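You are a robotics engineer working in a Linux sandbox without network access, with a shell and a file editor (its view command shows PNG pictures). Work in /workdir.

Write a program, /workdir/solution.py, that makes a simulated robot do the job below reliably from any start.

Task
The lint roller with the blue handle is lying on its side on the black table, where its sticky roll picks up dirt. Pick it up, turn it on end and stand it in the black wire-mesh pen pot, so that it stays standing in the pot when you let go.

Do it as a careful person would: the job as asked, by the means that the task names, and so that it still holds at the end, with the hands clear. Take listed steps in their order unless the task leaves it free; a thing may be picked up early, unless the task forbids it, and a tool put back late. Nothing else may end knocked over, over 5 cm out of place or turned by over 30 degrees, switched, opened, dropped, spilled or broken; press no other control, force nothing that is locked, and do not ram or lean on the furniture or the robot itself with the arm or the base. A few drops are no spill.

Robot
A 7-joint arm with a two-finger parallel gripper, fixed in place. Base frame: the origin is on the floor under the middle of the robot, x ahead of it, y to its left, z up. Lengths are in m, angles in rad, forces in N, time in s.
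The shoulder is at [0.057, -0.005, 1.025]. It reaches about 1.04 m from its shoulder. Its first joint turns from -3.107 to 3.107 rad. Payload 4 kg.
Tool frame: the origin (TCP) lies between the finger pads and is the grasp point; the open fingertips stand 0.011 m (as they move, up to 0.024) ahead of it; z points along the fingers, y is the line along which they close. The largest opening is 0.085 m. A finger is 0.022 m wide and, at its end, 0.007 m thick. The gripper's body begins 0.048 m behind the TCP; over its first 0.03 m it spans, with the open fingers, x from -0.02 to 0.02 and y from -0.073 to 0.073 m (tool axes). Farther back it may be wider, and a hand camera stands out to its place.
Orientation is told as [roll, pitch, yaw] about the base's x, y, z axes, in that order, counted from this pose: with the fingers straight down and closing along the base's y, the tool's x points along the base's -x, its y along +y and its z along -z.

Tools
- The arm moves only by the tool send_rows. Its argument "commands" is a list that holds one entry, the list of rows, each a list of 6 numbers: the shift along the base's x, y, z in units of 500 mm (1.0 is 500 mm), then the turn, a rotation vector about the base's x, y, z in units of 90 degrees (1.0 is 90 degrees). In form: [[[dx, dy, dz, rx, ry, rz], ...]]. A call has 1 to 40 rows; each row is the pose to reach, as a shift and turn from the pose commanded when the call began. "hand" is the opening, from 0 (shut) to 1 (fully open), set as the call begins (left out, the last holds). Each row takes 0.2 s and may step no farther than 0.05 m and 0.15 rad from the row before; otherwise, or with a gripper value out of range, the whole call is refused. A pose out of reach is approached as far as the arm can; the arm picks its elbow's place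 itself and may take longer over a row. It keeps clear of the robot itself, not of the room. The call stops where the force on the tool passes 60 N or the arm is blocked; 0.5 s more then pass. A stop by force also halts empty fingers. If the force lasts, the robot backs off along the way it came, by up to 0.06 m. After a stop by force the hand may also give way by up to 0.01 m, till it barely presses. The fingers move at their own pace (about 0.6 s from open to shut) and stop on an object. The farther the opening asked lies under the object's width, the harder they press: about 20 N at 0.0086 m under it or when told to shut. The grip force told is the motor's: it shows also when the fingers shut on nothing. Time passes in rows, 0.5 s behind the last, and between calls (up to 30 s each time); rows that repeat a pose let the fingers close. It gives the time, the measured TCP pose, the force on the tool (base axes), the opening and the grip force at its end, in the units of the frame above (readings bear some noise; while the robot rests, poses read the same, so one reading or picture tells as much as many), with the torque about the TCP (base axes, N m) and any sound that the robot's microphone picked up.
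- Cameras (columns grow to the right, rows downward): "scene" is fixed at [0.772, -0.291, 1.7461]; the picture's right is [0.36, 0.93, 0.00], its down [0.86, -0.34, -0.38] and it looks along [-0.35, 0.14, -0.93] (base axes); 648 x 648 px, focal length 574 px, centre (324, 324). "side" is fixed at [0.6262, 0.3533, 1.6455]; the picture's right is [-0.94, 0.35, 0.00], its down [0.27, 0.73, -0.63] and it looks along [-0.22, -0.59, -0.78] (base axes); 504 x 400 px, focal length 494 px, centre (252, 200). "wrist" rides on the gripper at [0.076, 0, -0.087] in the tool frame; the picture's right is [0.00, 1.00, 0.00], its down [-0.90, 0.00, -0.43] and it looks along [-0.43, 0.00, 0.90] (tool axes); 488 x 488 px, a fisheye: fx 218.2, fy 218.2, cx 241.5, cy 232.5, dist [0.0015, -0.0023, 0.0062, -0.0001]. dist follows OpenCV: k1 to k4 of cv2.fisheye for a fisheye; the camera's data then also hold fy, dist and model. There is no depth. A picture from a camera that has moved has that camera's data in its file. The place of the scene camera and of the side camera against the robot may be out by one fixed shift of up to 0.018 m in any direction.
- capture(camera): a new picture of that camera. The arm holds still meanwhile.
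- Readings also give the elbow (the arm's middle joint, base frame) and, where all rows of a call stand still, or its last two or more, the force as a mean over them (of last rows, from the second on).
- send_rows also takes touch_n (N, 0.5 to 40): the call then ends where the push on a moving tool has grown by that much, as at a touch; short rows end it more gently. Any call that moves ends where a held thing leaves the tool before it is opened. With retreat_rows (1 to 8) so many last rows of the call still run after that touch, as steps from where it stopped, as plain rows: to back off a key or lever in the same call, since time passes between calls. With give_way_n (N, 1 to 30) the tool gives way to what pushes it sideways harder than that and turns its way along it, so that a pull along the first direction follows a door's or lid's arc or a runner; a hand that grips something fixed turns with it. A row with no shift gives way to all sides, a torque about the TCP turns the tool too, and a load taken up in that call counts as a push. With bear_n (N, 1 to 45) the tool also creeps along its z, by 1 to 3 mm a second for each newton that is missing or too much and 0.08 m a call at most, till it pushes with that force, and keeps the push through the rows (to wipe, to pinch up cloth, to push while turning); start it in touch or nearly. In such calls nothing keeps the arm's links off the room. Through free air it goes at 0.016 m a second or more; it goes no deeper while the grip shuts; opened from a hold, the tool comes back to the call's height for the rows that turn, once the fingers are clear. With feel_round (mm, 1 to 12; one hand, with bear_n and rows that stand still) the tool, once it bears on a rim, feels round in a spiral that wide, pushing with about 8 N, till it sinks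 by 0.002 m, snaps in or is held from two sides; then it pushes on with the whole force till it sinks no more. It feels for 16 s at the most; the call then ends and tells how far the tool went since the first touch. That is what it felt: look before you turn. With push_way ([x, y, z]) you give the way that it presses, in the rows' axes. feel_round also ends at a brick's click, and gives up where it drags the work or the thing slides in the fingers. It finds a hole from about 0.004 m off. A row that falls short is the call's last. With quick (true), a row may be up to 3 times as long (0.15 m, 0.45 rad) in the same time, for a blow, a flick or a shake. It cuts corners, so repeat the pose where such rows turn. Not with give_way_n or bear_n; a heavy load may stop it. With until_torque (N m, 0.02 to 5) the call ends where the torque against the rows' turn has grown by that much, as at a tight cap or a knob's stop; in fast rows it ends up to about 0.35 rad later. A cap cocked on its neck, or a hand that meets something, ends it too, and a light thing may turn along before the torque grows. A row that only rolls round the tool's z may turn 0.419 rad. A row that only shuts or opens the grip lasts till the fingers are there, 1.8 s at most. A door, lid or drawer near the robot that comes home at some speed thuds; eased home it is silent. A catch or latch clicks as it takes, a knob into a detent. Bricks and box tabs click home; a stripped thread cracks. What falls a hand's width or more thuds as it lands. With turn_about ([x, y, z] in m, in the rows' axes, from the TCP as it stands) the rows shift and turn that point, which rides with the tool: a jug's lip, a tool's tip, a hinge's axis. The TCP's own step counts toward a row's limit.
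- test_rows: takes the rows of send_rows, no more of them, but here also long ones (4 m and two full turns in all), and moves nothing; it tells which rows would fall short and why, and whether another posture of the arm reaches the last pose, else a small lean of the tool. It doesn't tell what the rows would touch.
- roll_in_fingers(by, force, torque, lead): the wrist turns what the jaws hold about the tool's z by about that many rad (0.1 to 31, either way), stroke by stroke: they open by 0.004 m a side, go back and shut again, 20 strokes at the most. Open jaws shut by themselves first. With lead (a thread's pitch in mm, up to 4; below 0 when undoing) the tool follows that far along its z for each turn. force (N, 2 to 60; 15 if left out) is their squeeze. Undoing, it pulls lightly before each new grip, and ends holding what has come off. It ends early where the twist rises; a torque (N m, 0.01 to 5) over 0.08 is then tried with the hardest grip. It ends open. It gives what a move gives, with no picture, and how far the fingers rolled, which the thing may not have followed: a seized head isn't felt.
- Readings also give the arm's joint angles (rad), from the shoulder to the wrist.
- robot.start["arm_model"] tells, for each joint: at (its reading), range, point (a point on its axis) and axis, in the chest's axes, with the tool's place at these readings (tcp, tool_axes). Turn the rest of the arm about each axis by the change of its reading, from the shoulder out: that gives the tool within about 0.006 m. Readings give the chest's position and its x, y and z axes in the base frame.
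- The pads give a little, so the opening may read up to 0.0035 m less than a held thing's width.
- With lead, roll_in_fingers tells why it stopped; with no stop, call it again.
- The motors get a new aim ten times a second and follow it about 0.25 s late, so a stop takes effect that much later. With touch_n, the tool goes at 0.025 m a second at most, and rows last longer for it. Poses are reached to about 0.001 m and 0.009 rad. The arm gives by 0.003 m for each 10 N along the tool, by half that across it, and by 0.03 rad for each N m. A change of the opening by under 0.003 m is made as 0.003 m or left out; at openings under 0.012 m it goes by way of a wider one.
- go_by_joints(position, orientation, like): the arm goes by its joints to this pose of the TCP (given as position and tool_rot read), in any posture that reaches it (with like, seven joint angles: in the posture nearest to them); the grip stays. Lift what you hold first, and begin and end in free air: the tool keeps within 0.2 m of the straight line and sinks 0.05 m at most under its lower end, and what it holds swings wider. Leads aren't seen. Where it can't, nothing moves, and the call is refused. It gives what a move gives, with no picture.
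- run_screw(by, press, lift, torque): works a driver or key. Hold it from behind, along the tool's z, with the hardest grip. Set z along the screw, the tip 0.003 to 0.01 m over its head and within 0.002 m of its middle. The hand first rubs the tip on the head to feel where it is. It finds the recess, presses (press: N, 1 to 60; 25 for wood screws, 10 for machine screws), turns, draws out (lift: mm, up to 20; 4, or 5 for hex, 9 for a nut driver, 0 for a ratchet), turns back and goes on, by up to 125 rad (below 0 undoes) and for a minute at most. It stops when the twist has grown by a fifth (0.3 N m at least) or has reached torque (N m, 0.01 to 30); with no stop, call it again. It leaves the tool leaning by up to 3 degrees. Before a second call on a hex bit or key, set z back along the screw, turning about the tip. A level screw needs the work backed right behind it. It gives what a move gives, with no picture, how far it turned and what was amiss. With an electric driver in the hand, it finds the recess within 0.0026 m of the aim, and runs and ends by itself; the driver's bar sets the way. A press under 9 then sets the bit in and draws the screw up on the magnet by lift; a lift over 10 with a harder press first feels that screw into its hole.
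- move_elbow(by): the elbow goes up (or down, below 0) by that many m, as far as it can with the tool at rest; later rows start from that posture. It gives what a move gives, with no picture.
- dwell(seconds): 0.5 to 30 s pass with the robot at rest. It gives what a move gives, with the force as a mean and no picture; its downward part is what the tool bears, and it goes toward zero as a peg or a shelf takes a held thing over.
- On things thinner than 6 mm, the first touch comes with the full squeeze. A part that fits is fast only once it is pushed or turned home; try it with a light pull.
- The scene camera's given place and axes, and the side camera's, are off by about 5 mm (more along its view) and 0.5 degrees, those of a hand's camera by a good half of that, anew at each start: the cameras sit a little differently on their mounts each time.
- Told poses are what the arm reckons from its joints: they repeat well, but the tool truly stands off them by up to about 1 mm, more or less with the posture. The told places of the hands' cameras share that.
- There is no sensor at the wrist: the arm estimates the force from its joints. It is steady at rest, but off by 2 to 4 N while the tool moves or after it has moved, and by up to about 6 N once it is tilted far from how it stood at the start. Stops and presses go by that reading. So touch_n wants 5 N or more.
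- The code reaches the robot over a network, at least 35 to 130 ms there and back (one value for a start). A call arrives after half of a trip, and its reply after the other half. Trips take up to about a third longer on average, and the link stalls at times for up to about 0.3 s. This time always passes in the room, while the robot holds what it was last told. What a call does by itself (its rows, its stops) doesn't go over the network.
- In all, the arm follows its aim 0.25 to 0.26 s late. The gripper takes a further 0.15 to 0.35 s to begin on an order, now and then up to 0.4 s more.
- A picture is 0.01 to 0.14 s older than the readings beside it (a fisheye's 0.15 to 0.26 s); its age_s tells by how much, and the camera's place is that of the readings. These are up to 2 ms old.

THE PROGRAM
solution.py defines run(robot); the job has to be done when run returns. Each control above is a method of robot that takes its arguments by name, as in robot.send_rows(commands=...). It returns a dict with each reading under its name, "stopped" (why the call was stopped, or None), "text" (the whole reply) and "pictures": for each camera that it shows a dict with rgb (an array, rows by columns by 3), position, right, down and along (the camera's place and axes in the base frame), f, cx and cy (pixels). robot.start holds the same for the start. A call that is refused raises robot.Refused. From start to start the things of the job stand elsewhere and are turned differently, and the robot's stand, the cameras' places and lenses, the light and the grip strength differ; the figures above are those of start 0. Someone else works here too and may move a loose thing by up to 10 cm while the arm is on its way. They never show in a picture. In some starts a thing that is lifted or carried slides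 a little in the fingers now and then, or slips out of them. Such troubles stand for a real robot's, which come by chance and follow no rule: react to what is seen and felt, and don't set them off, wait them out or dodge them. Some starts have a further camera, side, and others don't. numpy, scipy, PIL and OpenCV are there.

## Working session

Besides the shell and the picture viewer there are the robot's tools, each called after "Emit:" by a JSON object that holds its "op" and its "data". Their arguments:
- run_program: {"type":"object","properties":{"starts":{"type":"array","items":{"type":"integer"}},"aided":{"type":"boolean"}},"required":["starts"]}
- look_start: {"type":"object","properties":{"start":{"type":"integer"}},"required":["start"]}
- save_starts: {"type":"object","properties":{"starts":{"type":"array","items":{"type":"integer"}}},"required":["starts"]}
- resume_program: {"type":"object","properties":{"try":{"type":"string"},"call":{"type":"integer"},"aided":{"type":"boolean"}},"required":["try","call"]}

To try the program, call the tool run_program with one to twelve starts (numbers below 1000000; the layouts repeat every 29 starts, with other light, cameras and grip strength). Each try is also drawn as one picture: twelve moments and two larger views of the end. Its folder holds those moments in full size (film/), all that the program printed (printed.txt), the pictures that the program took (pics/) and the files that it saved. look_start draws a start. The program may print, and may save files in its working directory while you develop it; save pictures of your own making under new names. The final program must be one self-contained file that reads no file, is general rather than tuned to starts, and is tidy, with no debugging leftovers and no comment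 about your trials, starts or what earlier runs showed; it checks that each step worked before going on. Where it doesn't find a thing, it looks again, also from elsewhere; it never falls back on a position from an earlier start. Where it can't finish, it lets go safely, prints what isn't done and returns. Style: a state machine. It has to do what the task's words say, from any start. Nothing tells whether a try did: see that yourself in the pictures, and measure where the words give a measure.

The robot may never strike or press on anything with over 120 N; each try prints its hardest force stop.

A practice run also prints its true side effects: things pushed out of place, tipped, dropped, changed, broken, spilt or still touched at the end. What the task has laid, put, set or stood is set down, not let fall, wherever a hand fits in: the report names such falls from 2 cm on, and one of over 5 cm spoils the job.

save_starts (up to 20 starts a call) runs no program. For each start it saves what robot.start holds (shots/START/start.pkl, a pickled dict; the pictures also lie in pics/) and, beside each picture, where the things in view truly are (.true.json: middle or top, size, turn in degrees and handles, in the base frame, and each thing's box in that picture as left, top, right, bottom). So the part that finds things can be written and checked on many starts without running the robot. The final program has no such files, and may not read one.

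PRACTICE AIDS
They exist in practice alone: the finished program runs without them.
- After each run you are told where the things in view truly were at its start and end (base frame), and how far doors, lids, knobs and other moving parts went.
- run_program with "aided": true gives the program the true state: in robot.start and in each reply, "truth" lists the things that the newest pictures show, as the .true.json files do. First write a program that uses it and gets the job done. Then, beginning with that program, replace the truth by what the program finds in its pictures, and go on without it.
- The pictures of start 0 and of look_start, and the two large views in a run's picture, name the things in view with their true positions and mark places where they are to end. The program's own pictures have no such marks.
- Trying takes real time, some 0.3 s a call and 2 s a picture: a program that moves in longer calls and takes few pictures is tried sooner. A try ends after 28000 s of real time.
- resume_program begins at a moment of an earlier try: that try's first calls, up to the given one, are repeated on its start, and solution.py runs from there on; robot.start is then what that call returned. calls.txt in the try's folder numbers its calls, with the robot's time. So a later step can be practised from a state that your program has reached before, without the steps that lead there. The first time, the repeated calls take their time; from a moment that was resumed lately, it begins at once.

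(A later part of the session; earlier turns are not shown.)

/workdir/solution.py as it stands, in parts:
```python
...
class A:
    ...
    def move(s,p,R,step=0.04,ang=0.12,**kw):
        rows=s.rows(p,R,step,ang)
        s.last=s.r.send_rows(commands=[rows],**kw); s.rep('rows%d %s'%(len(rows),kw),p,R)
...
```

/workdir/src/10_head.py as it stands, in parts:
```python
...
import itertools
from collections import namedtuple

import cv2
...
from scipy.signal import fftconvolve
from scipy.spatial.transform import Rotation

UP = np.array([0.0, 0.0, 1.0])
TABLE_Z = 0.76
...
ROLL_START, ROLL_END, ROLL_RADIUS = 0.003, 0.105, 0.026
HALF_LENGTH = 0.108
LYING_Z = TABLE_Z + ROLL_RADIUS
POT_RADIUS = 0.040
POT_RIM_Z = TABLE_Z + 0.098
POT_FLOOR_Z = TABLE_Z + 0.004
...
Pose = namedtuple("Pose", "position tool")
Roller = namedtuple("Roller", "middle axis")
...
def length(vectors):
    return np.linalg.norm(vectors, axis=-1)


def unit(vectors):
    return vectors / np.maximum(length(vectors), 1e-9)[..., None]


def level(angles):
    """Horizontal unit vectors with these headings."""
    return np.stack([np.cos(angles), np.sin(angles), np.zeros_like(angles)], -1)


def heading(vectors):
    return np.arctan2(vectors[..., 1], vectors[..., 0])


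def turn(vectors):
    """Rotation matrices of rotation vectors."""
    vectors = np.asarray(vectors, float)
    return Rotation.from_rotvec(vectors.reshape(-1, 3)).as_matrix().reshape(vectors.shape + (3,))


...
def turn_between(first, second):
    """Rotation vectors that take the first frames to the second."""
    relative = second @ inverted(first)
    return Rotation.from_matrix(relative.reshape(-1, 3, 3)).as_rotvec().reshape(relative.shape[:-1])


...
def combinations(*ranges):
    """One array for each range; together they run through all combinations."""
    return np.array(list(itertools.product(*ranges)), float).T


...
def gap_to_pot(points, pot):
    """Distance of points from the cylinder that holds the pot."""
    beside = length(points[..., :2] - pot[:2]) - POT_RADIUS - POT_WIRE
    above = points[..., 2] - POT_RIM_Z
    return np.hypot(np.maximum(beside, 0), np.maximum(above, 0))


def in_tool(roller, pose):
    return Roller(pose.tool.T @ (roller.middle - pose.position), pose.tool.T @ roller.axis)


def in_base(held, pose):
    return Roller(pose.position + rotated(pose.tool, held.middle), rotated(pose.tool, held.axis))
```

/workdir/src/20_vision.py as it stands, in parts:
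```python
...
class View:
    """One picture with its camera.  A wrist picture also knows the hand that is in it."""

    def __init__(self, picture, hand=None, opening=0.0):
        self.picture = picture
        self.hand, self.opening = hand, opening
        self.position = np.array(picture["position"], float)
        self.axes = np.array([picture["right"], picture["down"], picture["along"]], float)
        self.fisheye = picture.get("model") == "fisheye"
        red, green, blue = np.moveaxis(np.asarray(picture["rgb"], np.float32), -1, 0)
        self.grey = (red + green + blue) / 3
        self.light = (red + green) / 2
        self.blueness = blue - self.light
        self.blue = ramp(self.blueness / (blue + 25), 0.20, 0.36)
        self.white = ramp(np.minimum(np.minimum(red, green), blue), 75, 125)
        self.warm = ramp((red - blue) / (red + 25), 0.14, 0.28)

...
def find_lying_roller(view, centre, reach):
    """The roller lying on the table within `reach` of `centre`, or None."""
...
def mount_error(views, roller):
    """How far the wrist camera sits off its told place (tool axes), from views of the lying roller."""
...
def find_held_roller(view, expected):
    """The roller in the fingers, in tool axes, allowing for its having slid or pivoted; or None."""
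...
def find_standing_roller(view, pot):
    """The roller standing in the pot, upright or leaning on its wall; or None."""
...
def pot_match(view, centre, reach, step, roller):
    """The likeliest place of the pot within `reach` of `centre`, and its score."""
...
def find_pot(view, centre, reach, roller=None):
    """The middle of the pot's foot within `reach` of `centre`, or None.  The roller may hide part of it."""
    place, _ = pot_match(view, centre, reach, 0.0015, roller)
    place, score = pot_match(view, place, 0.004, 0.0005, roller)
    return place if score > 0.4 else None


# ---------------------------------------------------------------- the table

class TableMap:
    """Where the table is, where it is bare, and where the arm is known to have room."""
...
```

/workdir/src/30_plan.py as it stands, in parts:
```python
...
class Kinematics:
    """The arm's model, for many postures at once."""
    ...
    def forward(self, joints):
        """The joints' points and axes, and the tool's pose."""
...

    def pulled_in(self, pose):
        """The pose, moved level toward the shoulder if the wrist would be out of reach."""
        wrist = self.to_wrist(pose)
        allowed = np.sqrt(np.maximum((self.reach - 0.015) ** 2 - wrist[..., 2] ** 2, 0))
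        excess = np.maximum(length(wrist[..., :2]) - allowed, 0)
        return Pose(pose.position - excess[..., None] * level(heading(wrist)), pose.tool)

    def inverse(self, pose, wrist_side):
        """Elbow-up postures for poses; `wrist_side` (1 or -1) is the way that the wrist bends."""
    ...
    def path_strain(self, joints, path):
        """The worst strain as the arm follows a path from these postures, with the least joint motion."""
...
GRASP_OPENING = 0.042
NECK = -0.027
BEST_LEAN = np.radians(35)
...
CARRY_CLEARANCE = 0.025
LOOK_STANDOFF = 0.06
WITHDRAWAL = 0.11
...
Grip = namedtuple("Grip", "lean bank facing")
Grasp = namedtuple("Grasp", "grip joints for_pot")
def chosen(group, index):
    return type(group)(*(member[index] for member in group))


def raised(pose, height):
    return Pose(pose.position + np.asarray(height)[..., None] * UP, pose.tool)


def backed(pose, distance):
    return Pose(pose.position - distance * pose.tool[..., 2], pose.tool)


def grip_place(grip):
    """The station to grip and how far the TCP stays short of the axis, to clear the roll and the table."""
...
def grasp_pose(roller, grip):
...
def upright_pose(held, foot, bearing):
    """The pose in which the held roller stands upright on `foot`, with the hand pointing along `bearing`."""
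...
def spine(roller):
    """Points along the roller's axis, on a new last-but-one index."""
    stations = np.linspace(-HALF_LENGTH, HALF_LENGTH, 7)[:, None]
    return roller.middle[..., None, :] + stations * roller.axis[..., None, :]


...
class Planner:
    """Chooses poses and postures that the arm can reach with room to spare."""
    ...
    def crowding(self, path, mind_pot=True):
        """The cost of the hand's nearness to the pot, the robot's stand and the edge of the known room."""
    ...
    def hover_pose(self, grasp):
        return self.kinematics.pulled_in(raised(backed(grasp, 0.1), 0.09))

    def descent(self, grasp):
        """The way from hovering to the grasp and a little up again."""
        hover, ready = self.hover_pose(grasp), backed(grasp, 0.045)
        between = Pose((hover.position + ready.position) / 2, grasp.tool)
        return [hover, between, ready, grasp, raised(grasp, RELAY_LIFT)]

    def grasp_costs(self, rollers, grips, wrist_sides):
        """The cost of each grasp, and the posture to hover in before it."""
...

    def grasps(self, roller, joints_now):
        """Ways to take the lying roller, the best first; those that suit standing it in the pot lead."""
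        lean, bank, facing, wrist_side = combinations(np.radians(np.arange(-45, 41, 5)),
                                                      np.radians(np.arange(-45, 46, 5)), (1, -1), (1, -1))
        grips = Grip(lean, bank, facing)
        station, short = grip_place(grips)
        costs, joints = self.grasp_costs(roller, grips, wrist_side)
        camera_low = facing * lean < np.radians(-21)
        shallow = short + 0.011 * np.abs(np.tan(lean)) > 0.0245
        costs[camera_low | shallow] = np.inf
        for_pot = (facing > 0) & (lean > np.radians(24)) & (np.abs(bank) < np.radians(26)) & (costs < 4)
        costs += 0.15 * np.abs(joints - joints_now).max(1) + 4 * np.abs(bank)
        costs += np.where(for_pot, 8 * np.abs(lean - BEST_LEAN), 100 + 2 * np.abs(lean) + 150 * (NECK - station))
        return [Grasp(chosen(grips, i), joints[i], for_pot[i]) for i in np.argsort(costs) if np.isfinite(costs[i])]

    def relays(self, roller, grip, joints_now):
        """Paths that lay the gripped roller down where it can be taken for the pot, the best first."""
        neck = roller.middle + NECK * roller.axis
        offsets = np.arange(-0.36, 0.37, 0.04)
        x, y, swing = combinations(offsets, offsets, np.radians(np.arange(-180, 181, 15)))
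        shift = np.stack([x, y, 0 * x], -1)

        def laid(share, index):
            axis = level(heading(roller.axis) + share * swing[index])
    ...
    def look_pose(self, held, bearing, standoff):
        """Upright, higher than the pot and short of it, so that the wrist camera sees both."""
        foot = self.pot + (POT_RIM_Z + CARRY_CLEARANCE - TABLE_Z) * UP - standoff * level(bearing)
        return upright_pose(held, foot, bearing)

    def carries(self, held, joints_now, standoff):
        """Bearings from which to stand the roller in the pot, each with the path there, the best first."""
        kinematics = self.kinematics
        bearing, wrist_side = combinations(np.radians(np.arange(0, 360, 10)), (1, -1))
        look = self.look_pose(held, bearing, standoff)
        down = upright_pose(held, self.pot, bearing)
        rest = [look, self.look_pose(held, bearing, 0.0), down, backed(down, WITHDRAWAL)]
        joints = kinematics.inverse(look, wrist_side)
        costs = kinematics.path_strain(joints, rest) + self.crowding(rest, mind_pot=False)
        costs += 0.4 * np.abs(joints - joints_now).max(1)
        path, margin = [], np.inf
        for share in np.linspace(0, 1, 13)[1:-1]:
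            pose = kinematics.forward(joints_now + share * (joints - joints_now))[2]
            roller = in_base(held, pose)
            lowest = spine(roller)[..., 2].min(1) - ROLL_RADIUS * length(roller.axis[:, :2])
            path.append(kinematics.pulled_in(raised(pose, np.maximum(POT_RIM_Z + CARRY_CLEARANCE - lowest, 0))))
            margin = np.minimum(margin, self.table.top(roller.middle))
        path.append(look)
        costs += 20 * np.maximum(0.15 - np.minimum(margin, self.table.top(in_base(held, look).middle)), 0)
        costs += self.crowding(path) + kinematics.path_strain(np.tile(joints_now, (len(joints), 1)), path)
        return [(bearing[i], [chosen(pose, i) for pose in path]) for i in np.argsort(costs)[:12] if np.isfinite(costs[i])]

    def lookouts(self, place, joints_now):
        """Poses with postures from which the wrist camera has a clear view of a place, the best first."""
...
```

```bash
cd /workdir && cat > src/40_arm.py <<'EOF'


# ---------------------------------------------------------------- the arm

TOOL_DOWN = np.diag([-1.0, 1.0, -1.0])
FULL_OPENING = 0.085
FREE_HEIGHT = POT_RIM_Z + 0.09


class Dropped(Exception):
    """The roller has left the fingers."""


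class Arm:
    """The robot's controls, in terms of poses."""

    ROWS_PER_CALL = 34

    def __init__(self, robot):
        self.robot = robot
        self.fixed_cameras = [camera for camera in robot.start["pictures"] if camera != "wrist"]
        self.mount = None
        self.holding, self.trail = False, []
        self.note(robot.start)

    def note(self, reply):
        tool = Rotation.from_euler("xyz", reply["tool_rot"]).as_matrix() @ TOOL_DOWN
        self.pose = Pose(np.array(reply["position"], float), tool)
        self.joints = np.array(reply["joint angles"], float)
        self.opening = reply["grip_width"]
        self.stopped = bool(reply.get("stopped"))
        if self.holding and self.opening < 0.013:
            self.holding = False
            raise Dropped

    def view(self, camera, picture):
        if camera != "wrist":
            return View(camera, picture)
        view = View(camera, picture, self.pose, self.opening)
        if self.mount is not None:
            view.position += self.pose.tool @ self.mount
        return view

    def look(self, camera):
        return self.view(camera, self.robot.capture(camera=camera)["pictures"][camera])

    def fixed_views(self):
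        return (self.look(camera) for camera in self.fixed_cameras)

    def is_at(self, pose):
        return (length(pose.position - self.pose.position) < 0.005
                and length(turn_between(self.pose.tool, pose.tool)) < 0.04)

    def rows(self, path):
        rows, before = [], np.zeros(3)
        for pose in path:
            rotation = turn_between(self.pose.tool, pose.tool)
            before = min(rotation, rotation - 2 * np.pi * unit(rotation), key=lambda option: length(option - before))
            rows.append([*((pose.position - self.pose.position) / 0.5).tolist(), *(before / (np.pi / 2)).tolist()])
        return [rows]

    def can_follow(self, path):
        try:
            return not self.robot.test_rows(commands=self.rows(path)).get("would fall short")
        except self.robot.Refused:
            return False

    def follow(self, path, step=0.026, touch=None):
        """Move through some poses, by about `step` a row; tells whether the last was reached.

        Free moves start and end softly.  With `touch` (N) the pace is even and a touch ends the move.
        """
        positions = np.array([pose.position for pose in [self.pose, *path]])
        tools = np.array([pose.tool for pose in [self.pose, *path]])
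        spans = np.maximum(length(np.diff(positions, axis=0)), length(turn_between(tools[:-1], tools[1:])) / 3) / step
        marks = np.concatenate([[0], np.cumsum(spans + 1e-6)])
        turning = Slerp(marks, Rotation.from_matrix(tools))
        calls = int(np.ceil(marks[-1] / (self.ROWS_PER_CALL - 2)))
        shares = np.linspace(0, 1, int(np.ceil(marks[-1] / calls)) + 3)[1:]
        if touch is None:
            shares = shares ** 2 * (3 - 2 * shares)
        for call in range(calls):
            at = np.minimum((call + shares) / calls * marks[-1], marks[-1])
            places = np.stack([np.interp(at, marks, values) for values in positions.T], -1)
            poses = [Pose(*pair) for pair in zip(places, turning(at).as_matrix())]
            options = {} if touch is None else {"touch_n": touch}
            self.note(self.robot.send_rows(commands=self.rows(poses), **options))
            if self.holding:
                self.trail += [pose for pose, mark in zip(path, marks[1:]) if at[0] <= mark < at[-1]] + [self.pose]
            if self.stopped or not self.is_at(poses[-1]):
                return False
        return True

    def swing_to(self, pose, joints):
        """Go through free air to a pose, in the posture nearest to `joints`; tells whether it was reached."""
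        orientation = Rotation.from_matrix(pose.tool @ TOOL_DOWN).as_euler("xyz")
        try:
            self.note(self.robot.go_by_joints(position=pose.position.tolist(), orientation=orientation.tolist(),
                                              like=joints.tolist()))
        except self.robot.Refused:
            return False
        return self.is_at(pose)

    def set_hand(self, opening):
        self.holding = False
        self.note(self.robot.send_rows(commands=[[[0.0] * 6] * 5], hand=opening / FULL_OPENING))

    def grip(self):
        """Shut the hand; tells whether it holds something as thick as the handle."""
        self.set_hand(0.0)
        self.holding, self.trail = 0.016 < self.opening < 0.034, [self.pose]
        return self.holding

    def rest(self, seconds):
        self.note(self.robot.dwell(seconds=seconds))
EOF
cat > src/50_job.py <<'EOF'


# ---------------------------------------------------------------- the job

class State(Enum):
    SURVEY = "finding the roller and the pot"
    SEARCH = "looking for the roller and the pot from elsewhere"
    APPROACH = "reaching the roller"
    INSPECT = "measuring the lying roller"
    GRASP = "taking the handle"
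    RELAY = "laying the roller within better reach"
    LIFT = "lifting the roller"
    CARRY = "turning the roller on end beside the pot"
    ALIGN = "centring the roller over the pot"
    LOWER = "lowering the roller into the pot"
    RELEASE = "letting go of the roller"
    VERIFY = "seeing that the roller stands in the pot"
    RECOVER = "getting clear after a mishap"
    GIVE_UP = "giving up"
    END = "the end"


class Job:
    """The state machine.  Each state's method does one step, checks it and returns the next state."""

    MOST_VISITS = 16
    MOVED_AT_MOST = 0.15
    WRIST_DOUBT, FIXED_DOUBT = 0.006, 0.025

    def __init__(self, robot):
        self.robot = robot
        self.arm = Arm(robot)
        self.kinematics = Kinematics(robot.start)
        self.planner = Planner(self.kinematics)
        self.visits = Counter()
        self.trouble = ""
        self.pot_sightings = {}
        self.roller = None
        self.grasp, self.failed_grips = None, []
        self.held = None
        self.bearing, self.failed_bearings, self.standoff = None, [], LOOK_STANDOFF

    def run(self):
        state = State.SURVEY
        while state is not State.END:
            self.visits[state] += 1
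            if self.visits[state] > self.MOST_VISITS:
                self.trouble, state = f"no success in {state.value}", State.GIVE_UP
            try:
                state = getattr(self, state.name.lower())()
            except (Dropped, self.robot.Refused):
                state = State.END if state is State.GIVE_UP else State.RECOVER

    # Steps that several states share.

    def see_pot(self, view, roller, anywhere=False):
        """Bring the pot's place up to date from a view; tells whether the view shows it."""
        planner = self.planner
        centre, reach = (self.kinematics.shoulder, 1.0) if anywhere else (planner.pot, self.MOVED_AT_MOST)
        place = find_pot(view, centre, reach, roller)
        if place is None:
            return False
        before = self.pot_sightings.get(view.camera, planner.pot)
        if view.hand is not None:
            planner.pot, planner.pot_doubt = place, self.WRIST_DOUBT
        elif planner.pot is None or length(place - before) > (0.006 if view.camera in self.pot_sightings else 0.04):
            planner.pot, planner.pot_doubt = place, self.FIXED_DOUBT
        self.pot_sightings[view.camera] = place
        return True

    def check_pot(self, view, roller):
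        """Look for the pot in a wrist view, else with the fixed cameras; tells how far it has moved."""
        before = self.planner.pot
        any(self.see_pot(each, roller) for each in itertools.chain([view], self.arm.fixed_views()))
        return length(self.planner.pot - before)

    def see_held(self):
        """Measure how the roller sits in the fingers.  Gives the view, or None if it does not show that."""
        view = self.arm.look("wrist")
        held = find_held_roller(view, self.held)
        if held is None:
            self.arm.rest(0.5)
            return None
        self.held = held
        return view

    def held_foot(self):
        roller = in_base(self.held, self.arm.pose)
        return roller.middle + HALF_LENGTH * roller.axis

    def rise(self, height=FREE_HEIGHT):
        """Go up to this height of the TCP, drawing in only as far as the reach demands."""
        lacking = height - self.arm.pose.position[2]
        return lacking < 0.005 or self.arm.follow(
            [self.kinematics.pulled_in(raised(self.arm.pose, share * lacking), margin)
             for share, margin in ((0.15, 0.002), (0.5, 0.01), (1.0, 0.015))], step=0.018)

    def let_go(self, opening, distance):
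        self.arm.set_hand(opening)
        return self.arm.follow([backed(self.arm.pose, distance)], step=0.012)

    def stands_in_pot(self, views):
        for view in views:
            roller = find_standing_roller(view, self.planner.pot)
            if roller is not None and self.see_pot(view, roller):
                foot = roller.middle + HALF_LENGTH * roller.axis
                if length((foot - self.pot_sightings[view.camera])[:2]) < POT_RADIUS - 0.01:
                    return True
        return False

    def calibrate(self, view, roller):
        """Learn where the wrist camera truly sits from a second view, with the hand turned about its axis."""
        home = self.arm.pose
        spun = self.planner.spin(home, self.arm.joints)
        if spun is not None and self.arm.follow([spun]):
            second = self.arm.look("wrist")
            self.arm.mount = mount_error([view, second], roller)
            self.see_pot(second, roller)
        self.arm.follow([home])

    # The states.

    def survey(self):
        arm, planner = self.arm, self.planner
        if self.visits[State.SURVEY] == 1:
            views = [arm.view(camera, self.robot.start["pictures"][camera]) for camera in arm.fixed_cameras + ["wrist"]]
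        else:
            views = [*arm.fixed_views(), arm.look("wrist")]
        sightings = (find_lying_roller(view, self.kinematics.shoulder, 1.15) for view in views)
        roller = next((found for found in sightings if found is not None), None)
        pot_seen = any(self.see_pot(view, roller, anywhere=True) for view in views)
        if roller is None and pot_seen and self.stands_in_pot(views):
            return State.VERIFY
        if roller is None or planner.pot is None:
            return State.SEARCH
        if planner.table is None:
            planner.table = TableMap(views, roller, planner.pot, arm.pose)
        self.roller, self.failed_grips = roller, []
        return State.APPROACH

    def search(self):
        scene = self.robot.start["pictures"][self.arm.fixed_cameras[0]]
        middle = scene["position"] + scene["along"] * (TABLE_Z - scene["position"][2]) / scene["along"][2]
        turn_index = self.visits[State.SEARCH] - 1
        swing, distance = (0.0, -0.45, 0.45)[turn_index % 3], (0.7, 0.5, 0.9)[turn_index // 3 % 3]
        shoulder = self.kinematics.shoulder
        place = shoulder + distance * level(heading(middle - shoulder) + swing)
        self.rise()
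        any(self.arm.swing_to(pose, joints) for pose, joints in self.planner.lookouts(place, self.arm.joints))
        return State.SURVEY

    def approach(self):
        self.rise()
        for self.grasp in self.planner.grasps(self.roller, self.arm.joints, self.failed_grips):
            pose = grasp_pose(self.roller, self.grasp.grip)
            if self.arm.swing_to(self.planner.hover_pose(pose), self.grasp.joints):
                if self.arm.can_follow(self.planner.descent(pose)):
                    return State.INSPECT
                self.failed_grips.append(self.grasp.grip)
        return State.SEARCH

    def inspect(self):
        view = self.arm.look("wrist")
        roller = find_lying_roller(view, self.roller.middle, self.MOVED_AT_MOST + HALF_LENGTH)
        if roller is None:
            return State.SEARCH if self.visits[State.INSPECT] % 2 == 0 else State.SURVEY
        moved = length(spine(roller) - spine(self.roller)).max()
        if self.arm.mount is None and moved < 0.05 and self.visits[State.INSPECT] < 5:
            self.calibrate(view, roller)
            return State.INSPECT
        self.roller = roller
        if self.check_pot(view, roller) > 0.012 or moved > 0.008:
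            return State.APPROACH
        return State.GRASP

    def grasp_handle(self):
        arm, grip = self.arm, self.grasp.grip
        hover, between, ready = self.planner.descent(grasp_pose(self.roller, grip))[:3]
        arm.set_hand(GRASP_OPENING)
        if not arm.follow([hover, between, ready]):
            self.failed_grips.append(grip)
            return State.RECOVER
        view = arm.look("wrist")
        roller = find_lying_roller(view, self.roller.middle, 0.12)
        if roller is None or length(spine(roller) - spine(self.roller)).max() > 0.012 or self.check_pot(view, roller) > 0.02:
            arm.follow([between, hover])
            return State.INSPECT
        self.roller, pose = roller, grasp_pose(roller, grip)
        if arm.follow([backed(pose, 0.035), pose], step=0.005, touch=8) and arm.grip():
            planned = self.held = in_tool(roller, arm.pose)
            if self.see_held() and abs((self.held.middle - planned.middle) @ planned.axis) < 0.012:
                return State.LIFT if self.grasp.for_pot else State.RELAY
        self.let_go(GRASP_OPENING, 0.04)
        arm.follow([between, hover])
        return State.INSPECT

    def relay(self):
        arm = self.arm
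        paths = self.planner.relays(self.roller, self.grasp.grip, arm.joints)
        path = next((path for path in paths if arm.can_follow(path)), None)
        if path is None:
            self.failed_grips.append(self.grasp.grip)
        else:
            self.failed_grips = []
            arm.follow(path[:-1], step=0.02)
            arm.follow([raised(arm.pose, path[-1].position[2] - arm.pose.position[2])], step=0.003, touch=6)
        laid = in_base(self.held, arm.pose)
        self.roller = Roller(np.append(laid.middle[:2], LYING_Z), level(heading(laid.axis)))
        self.let_go(GRASP_OPENING, 0.05)
        arm.follow([self.planner.hover_pose(self.arm.pose)])
        roller = find_lying_roller(arm.look("wrist"), self.roller.middle, self.MOVED_AT_MOST + HALF_LENGTH)
        if roller is None:
            return State.SURVEY
        self.roller = roller
        return State.APPROACH

    def lift(self):
        self.failed_bearings, self.standoff = [], LOOK_STANDOFF
        self.rise(POT_RIM_Z + CARRY_CLEARANCE + ROLL_RADIUS + 0.005)
        view = self.see_held()
        if view is None:
            return State.LIFT
        self.check_pot(view, in_base(self.held, self.arm.pose))
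        return State.CARRY

    def carry(self):
        arm, planner = self.arm, self.planner
        for bearing, path in planner.carries(self.held, arm.joints, self.standoff, self.failed_bearings):
            if arm.can_follow(path + planner.way_in(self.held, bearing)):
                self.bearing = bearing
                return State.ALIGN if arm.follow(path, step=0.022) else State.CARRY
        self.trouble = "the arm cannot hold the roller upright over the pot"
        return State.GIVE_UP

    def align(self):
        arm, planner = self.arm, self.planner
        view = self.see_held()
        if view is None:
            return State.ALIGN
        roller = in_base(self.held, arm.pose)
        if not self.see_pot(view, roller):
            any(self.see_pot(each, roller, anywhere=True) for each in arm.fixed_views())
            self.standoff = LOOK_STANDOFF + 0.04 * (self.visits[State.CARRY] % 3)
            return State.CARRY
        way_in = planner.way_in(self.held, self.bearing)
        if not arm.can_follow(way_in):
            self.failed_bearings.append(self.bearing)
            return State.CARRY
        if length((self.held_foot() - planner.pot)[:2]) < 0.004 and roller.axis[2] < -np.cos(0.05):
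            return State.LOWER
        climb = max(POT_RIM_Z + CARRY_CLEARANCE - self.held_foot()[2], 0.0)
        arm.follow([raised(arm.pose, climb), way_in[0]], step=0.015)
        return State.ALIGN

    def lower(self):
        arm, planner = self.arm, self.planner
        floor = upright_pose(self.held, np.append(planner.pot[:2], POT_FLOOR_Z), self.bearing)
        centred = raised(floor, arm.pose.position[2] - floor.position[2])
        if self.held_foot()[2] < POT_FLOOR_Z + 0.012 or arm.follow([centred, raised(floor, 0.007)], step=0.005, touch=5):
            arm.follow([raised(floor, -0.005)], step=0.001, touch=5)
        view = self.see_held()
        if view is not None:
            self.check_pot(view, in_base(self.held, arm.pose))
        foot = self.held_foot()
        inside = length((foot - planner.pot)[:2]) < 0.016 + planner.pot_doubt and foot[2] < POT_RIM_Z - 0.015
        if inside:
            return State.RELEASE if foot[2] < POT_FLOOR_Z + 0.005 else State.LOWER
        arm.follow([raised(arm.pose, max(POT_RIM_Z + CARRY_CLEARANCE - foot[2], 0.005))], step=0.01)
        return State.ALIGN

    def release(self):
        self.let_go(FULL_OPENING, WITHDRAWAL)
        self.arm.follow([self.kinematics.pulled_in(raised(self.arm.pose, 0.06))], step=0.015)
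        return State.VERIFY

    def verify(self):
        self.arm.rest(1.0)
        if self.stands_in_pot(itertools.chain([self.arm.look("wrist")], self.arm.fixed_views())):
            print("Done: the lint roller stands in the pen pot.")
            return State.END
        self.rise(POT_FLOOR_Z + 2 * HALF_LENGTH + 0.09)
        return State.SURVEY

    def recover(self):
        if self.arm.holding:
            return State.LIFT if self.grasp.for_pot else State.RELAY
        self.let_go(GRASP_OPENING, 0.04)
        self.rise(FREE_HEIGHT + 0.08)
        self.arm.rest(1.5)
        return State.SURVEY

    def give_up(self):
        print(f"Not done: the lint roller is not seen standing in the pen pot ({self.trouble}).")
        arm = self.arm
        if arm.holding:
            if gap_to_pot(self.held_foot() + 0.02 * UP, self.planner.pot) > 0:
                taken = arm.trail[0]
                arm.follow([pose for pose in arm.trail[::-1] if pose.position[2] > taken.position[2] + 0.015] or [arm.pose])
                arm.follow([taken], step=0.004, touch=6)
            self.let_go(GRASP_OPENING, 0.06)
        self.rise()
        return State.END


def run(robot):
    Job(robot).run()
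EOF
python3 - <<'EOF'
import re
p='/workdir/src/50_job.py';s=open(p).read()
s=s.replace("def grasp_handle(self)","def take(self)").replace("GRASP = \"taking","TAKE = \"taking").replace("State.GRASP","State.TAKE")
s=s.replace("""scene = self.robot.start["pictures"][self.arm.fixed_cameras[0]]
        middle = scene["position"] + scene["along"] * (TABLE_Z - scene["position"][2]) / scene["along"][2]
""","""scene = View("scene", self.robot.start["pictures"]["scene"])
        middle = scene.position + scene.axes[2] * (TABLE_Z - scene.position[2]) / scene.axes[2, 2]
""")
open(p,'w').write(s)
p='/workdir/src/10_head.py';s=open(p).read()
s=s.replace("from collections import namedtuple\n","from collections import Counter, namedtuple\nfrom enum import Enum\n").replace("import Rotation\n","import Rotation, Slerp\n")
open(p,'w').write(s)
p='/workdir/src/20_vision.py';s=open(p).read()
s=s.replace("""    def __init__(self, picture, hand=None, opening=0.0):
        self.picture = picture
""","""    def __init__(self, camera, picture, hand=None, opening=0.0):
        self.camera, self.picture = camera, picture
""")
s=s.replace('''    """The middle of the pot's foot within `reach` of `centre`, or None.  The roller may hide part of it."""
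    place, _ = pot_match(view, centre, reach, 0.0015, roller)
    place, score = pot_match(view, place, 0.004, 0.0005, roller)
    return place if score > 0.4 else None
''','''    """The middle of the pot's foot within `reach` of `centre`, or None.

    The roller may hide part of it.  A fainter match will do if it lies right at `centre`.
    """
    place, _ = pot_match(view, centre, reach, 0.0015, roller)
    place, score = pot_match(view, place, 0.004, 0.0005, roller)
    return place if score > (0.27 if length((place - centre)[:2]) < 0.025 else 0.4) else None
''')
open(p,'w').write(s)
p='/workdir/src/30_plan.py';s=open(p).read()
s=s.replace('''    def pulled_in(self, pose):
        """The pose, moved level toward the shoulder if the wrist would be out of reach."""''','''    def pulled_in(self, pose, margin=0.015):
        """The pose, moved level toward the shoulder if the wrist would be out of reach."""''').replace("(self.reach - 0.015) ** 2","(self.reach - margin) ** 2")
old=s[s.index("    def grasps(self"):s.index("    def relays(self")]
new='''    def grasps(self, roller, joints_now, failed):
        """A few ways to take the lying roller, the best first; those that suit standing it in the pot lead."""
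        kinematics = self.kinematics
        lean, bank, facing, wrist_side = combinations(np.radians(np.arange(-45, 41, 5)),
                                                      np.radians(np.arange(-45, 46, 5)), (1, -1), (1, -1))
        grips = Grip(lean, bank, facing)
        station, short = grip_place(grips)
        costs, joints = self.grasp_costs(roller, grips, wrist_side)
        camera_low = facing * lean < np.radians(-21)
        shallow = short + 0.011 * np.abs(np.tan(lean)) > 0.0245
        costs[camera_low | shallow] = np.inf
        for_pot = (facing > 0) & (lean > np.radians(24)) & (np.abs(bank) < np.radians(26)) & (costs < 4)
        costs += 0.15 * np.abs(joints - joints_now).max(1) + 4 * np.abs(bank)
        costs += np.where(for_pot, 8 * np.abs(lean - BEST_LEAN), 100 + 2 * np.abs(lean) + 150 * (NECK - station))
        costs += self.crowding([kinematics.forward(joints_now + share * (joints - joints_now))[2]
                                for share in (0.2, 0.4, 0.6, 0.8)], mind_pot=False).clip(max=20)

        def like(grip):
            return (facing == grip.facing) & (np.hypot(lean - grip.lean, bank - grip.bank) < np.radians(8))

        for grip in failed:
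            costs[like(grip)] = np.inf
        for _ in range(12):
            i = costs.argmin()
            if np.isinf(costs[i]):
                return
            grip = chosen(grips, i)
            costs[like(grip) & (wrist_side == wrist_side[i])] = np.inf
            holding = kinematics.inverse(chosen(grasp_pose(roller, grip), None), wrist_side[i])[0]
            if for_pot[i] or self.relays(roller, grip, holding):
                yield Grasp(grip, joints[i], for_pot[i])

    def spin(self, pose, joints_now):
        """The pose turned well round its own axis, whichever way there is more room; or None."""
        angles = np.array([-1.5, 1.5, -1.0, 1.0])
        path = [Pose(np.tile(pose.position, (4, 1)), pose.tool @ turn(share * angles[:, None] * UP)) for share in (0.5, 1)]
        costs = self.crowding(path) + self.kinematics.path_strain(np.tile(joints_now, (4, 1)), path) - np.abs(angles)
        return chosen(path[-1], costs.argmin()) if np.isfinite(costs.min()) else None

'''
s=s.replace(old,new)
s=s.replace('''    def carries(self, held, joints_now, standoff):''','''    def way_in(self, held, bearing):
        """Over the pot, down in it, and withdrawn from the standing roller."""
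        down = upright_pose(held, self.pot, bearing)
        return [self.look_pose(held, bearing, 0.0), down, backed(down, WITHDRAWAL)]

    def carries(self, held, joints_now, standoff, failed):''')
s=s.replace('''        down = upright_pose(held, self.pot, bearing)
        rest = [look, self.look_pose(held, bearing, 0.0), down, backed(down, WITHDRAWAL)]
''','''        rest = [look] + self.way_in(held, bearing)
''')
s=s.replace('''        costs += 0.4 * np.abs(joints - joints_now).max(1)
        path, margin''','''        costs += 0.4 * np.abs(joints - joints_now).max(1) + np.where(np.isin(bearing, failed), np.inf, 0)
        path, margin''')
open(p,'w').write(s)
EOF
head -c 300 src/20_vision.py; tail -c 200 src/10_head.py | cat -A | tail -4; tail -c 100 src/20_vision.py | cat -A | tail -3
cat > dev/debug_tail.py <<'EOF'


# ======== development only ========
import pickle as _pk, time as _time
_LOG = []; _OUT = []
def _p(*a):
    _OUT.append(' '.join(str(x) for x in a)); open('trace.txt', 'w').write('\n'.join(_OUT) + '\n')
class _Spy:
    def __init__(s, robot): s._r = robot; s.start = robot.start; s.Refused = robot.Refused; s.last = robot.start; s.job = None; s.n = 0; s.truth = {t['name']: t for t in robot.start.get('truth') or []}
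    def __getattr__(s, name):
        f = getattr(s._r, name)
        def call(**kw):
            s.n += 1
            try: r = f(**kw)
            except s._r.Refused as e:
                _p('   #%d' % s.n, name, 'REFUSED', str(e)[:200]); raise
            if name == 'capture':
                s.truth = {t['name']: t for t in r.get('truth') or []}
                j = s.job
                _LOG.append((s.state, kw['camera'], r['pictures'][kw['camera']], {k: v for k, v in s.last.items() if k not in ('pictures', 'truth')}, r.get('truth'), dict(n=s.n, mount=j.arm.mount, held=j.held and tuple(j.held), pot=j.planner.pot, roller=j.roller and tuple(j.roller))))
            elif name == 'test_rows':
                if r.get('would fall short'): _p('   #%d' % s.n, 'test_rows short', str(r['would fall short'])[:160])
            else:
                s.last = r
                _p('   #%d' % s.n, name, len(kw['commands'][0]) if 'commands' in kw else '', {k: v for k, v in kw.items() if k in ('hand', 'touch_n')}, 't', r['time_s'], 'p', np.round(r['position'], 3), 'F', r['ft_force'], 'w', r['grip_width'], r['gripper_force'], 'q', np.round(r['joint angles'], 2), r['stopped'] or '', {k: v for k, v in r.items() if k not in s.start and k not in ('stopped', 'text', 'pictures', 'truth') and 'mean' not in k} or '')
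            return r
        return call
def run(robot):
    np.set_printoptions(precision=3, suppress=True, linewidth=220)
    spy = _Spy(robot); job = spy.job = Job(spy); seq = []; g = globals()
    def true_roller():
        t = spy.truth
        if 'lint roller' in t and 'sticky roll' in t: return Roller(np.array(t['lint roller']['centre']), unit(np.array(t['sticky roll']['axis'])))
    def wrap_fn(name, report):
        f = g[name]
        def w(*a):
            r = f(*a); _p('     ', name, report(r, *a)); return r
        g[name] = w
    def rep_roller(r, view, *a):
        t = true_roller()
        if r is None: return view.camera + ' None'
        return '%s %s %s' % (view.camera, r.middle, r.axis) + (' ERR %s ax %.1f' % (np.round(1000 * (r.middle - t.middle), 1), np.degrees(length(r.axis - t.axis))) if t else '')
    def rep_held(r, view, e):
        t = true_roller()
        if r is None: return 'None'
        o = 'station %.1f lean %.1f side %.1f off %.1f' % (-1000 * r.middle @ r.axis, np.degrees(np.arctan2(r.axis[2], r.axis[0])), np.degrees(r.axis[1]), 1000 * np.cross(r.axis, r.middle)[1])
        if t:
            b = in_base(r, view.hand); o += ' ERRfoot %s ax %.1f' % (np.round(1000 * (b.middle + .108 * b.axis - t.middle - .108 * t.axis), 1), np.degrees(length(b.axis - t.axis)))
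        return o
    def rep_pot(r, view, centre, reach, roller=None):
        t = spy.truth.get('pen pot'); pl, sc = g['_last']
        return '%s %s score %.2f at %s' % (view.camera, 'None' if r is None else 'ok', sc, pl[:2]) + (' ERR %s' % np.round(1000 * (pl[:2] - t['centre'][:2]), 1) if t else '')
    pm = g['pot_match']
    def pm2(*a): g['_last'] = pm(*a); return g['_last']
    g['pot_match'] = pm2
    wrap_fn('find_lying_roller', rep_roller); wrap_fn('find_standing_roller', rep_roller); wrap_fn('find_held_roller', rep_held); wrap_fn('find_pot', rep_pot)
    wrap_fn('mount_error', lambda r, *a: r if r is None else np.round(1000 * r, 1))
    for st in State:
        if st is State.END: continue
        def mk(st, f):
            def w():
                spy.state = st.name; seq.append(st.name[:4].lower())
                _p(st.name, ('lean %.0f bank %.0f face %d pot %d' % (*np.degrees(job.grasp.grip[:2]), job.grasp.grip.facing, job.grasp.for_pot)) if st is State.TAKE else '')
                return f()
            return w
        setattr(job, st.name.lower(), mk(st, getattr(job, st.name.lower())))
    try: job.run()
    finally:
        print(' '.join(seq), 't', spy.last['time_s']); _pk.dump(_LOG, open('log.pkl', 'wb'))
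EOF
cat > build.sh <<'EOF'
#!/bin/bash
# build.sh [dev]
cd /workdir
python3 - "$1" <<'PY'
import glob,sys
s="\n\n\n".join(open(f).read().strip("\n") for f in sorted(glob.glob('src/*.py')))+"\n"
open('dev/lib.py','w').write(s)
if sys.argv[1]=='dev': s+=open('dev/debug_tail.py').read()
open('solution.py','w').write(s)
PY
python3 -c "import solution" && wc -l solution.py
EOF
chmod +x build.sh && ./build.sh dev
```

```text
# ---------------------------------------------------------------- pictures

class View:
    """One picture with its camera.  A wrist picture also knows the hand that is in it."""

    def __init__(self, camera, picture, hand=None, opening=0.0):
        self.camera, self.picture = camera, picture
  def in_base(held, pose):$
    return Roller(pose.position + rotated(pose.tool, held.middle), rotated(pose.tool, held.axis))$
$
$
   depths, np.moveaxis(points[..., :2] + self.REACH, -1, 0) / self.STEP, order=1, mode="nearest")$
$
$
1276 solution.py
```

Emit:
{"op": "run_program", "data": {"starts": [14,2,4], "aided": true}}

```text
start 14: the program ran to its end; ended at 69 s after 37 calls; force stops 0; side effects: none; picture: runs/006_start14/film.png
truly, at the start (base frame, m): lint roller middle [0.762, -0.159, 0.786], turned 24.0 degrees; pen pot middle [0.449, -0.119, 0.809], turned 127.0 degrees
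truly, at the end (base frame, m): lint roller middle [0.448, -0.12, 0.872], turned -122.0 degrees; pen pot middle [0.449, -0.119, 0.809], turned 127.0 degrees; sticky roll middle [0.448, -0.12, 0.818], turned to 9.7 degrees (shut 0.0, open 360.0)
truly, parts that move: sticky roll turns from 0 (shut) to 360 (open) degrees: 0 at the start, 0 to 9.7 on the way, 9.7 at the end
Done: the lint roller stands in the pen pot.
surv appr insp insp take lift carr alig alig alig lowe rele veri t 68.6

start 2: the program ran to its end; ended at 102 s after 57 calls; force stops 0; side effects: none; picture: runs/006_start2/film.png
truly, at the start (base frame, m): lint roller middle [0.796, -0.168, 0.786], turned 126.0 degrees; pen pot middle [0.614, 0.098, 0.809], turned -71.0 degrees
truly, at the end (base frame, m): lint roller middle [0.612, 0.099, 0.872], turned 125.0 degrees; pen pot middle [0.614, 0.098, 0.809], turned -71.0 degrees; sticky roll middle [0.612, 0.099, 0.818], turned to -0.9 degrees (shut 0.0, open 360.0); wave transfer middle [0.765, 0.145, 0.76], its own corners [[0.72, 0.199, 0.76], [0.711, 0.099, 0.76], [0.81, 0.091, 0.76], [0.819, 0.19, 0.76]], 100% lying open; flower transfer middle [0.77, 0.27, 0.76], its own corners [[0.715, 0.314, 0.76], [0.726, 0.215, 0.76], [0.825, 0.225, 0.76], [0.815, 0.325, 0.76]], 100% lying open; blank fabric patch middle [0.885, 0.215, 0.761], its own corners [[0.842, 0.257, 0.761], [0.848, 0.167, 0.761], [0.928, 0.173, 0.761], [0.922, 0.262, 0.761]], 100% lying open
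truly, parts that move: sticky roll turns from 0 (shut) to 360 (open) degrees: 0 at the start, -0.9 to 1.1 on the way, -0.9 at the end
Done: the lint roller stands in the pen pot.
surv appr insp insp appr insp take rela appr insp take lift carr alig alig alig lowe rele veri t 102.2

start 4: the program ran to its end; ended at 73 s after 36 calls; force stops 0; side effects: none; picture: runs/006_start4/film.png
truly, at the start (base frame, m): lint roller middle [0.82, 0.087, 0.786], turned 104.0 degrees; pen pot middle [0.639, -0.111, 0.809], turned 13.0 degrees
truly, at the end (base frame, m): lint roller middle [0.638, -0.111, 0.872], turned 120.0 degrees; pen pot middle [0.639, -0.111, 0.809], turned 13.0 degrees; sticky roll middle [0.638, -0.111, 0.818], turned to -3.7 degrees (shut 0.0, open 360.0); wave transfer middle [0.765, 0.145, 0.76], its own corners [[0.72, 0.199, 0.76], [0.711, 0.099, 0.76], [0.81, 0.091, 0.76], [0.819, 0.19, 0.76]], 100% lying open
truly, parts that move: sticky roll turns from 0 (shut) to 360 (open) degrees: 0 at the start, -3.7 to 0 on the way, -3.7 at the end
Done: the lint roller stands in the pen pot.
surv appr insp insp take lift carr alig alig alig lowe rele veri t 72.6
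```

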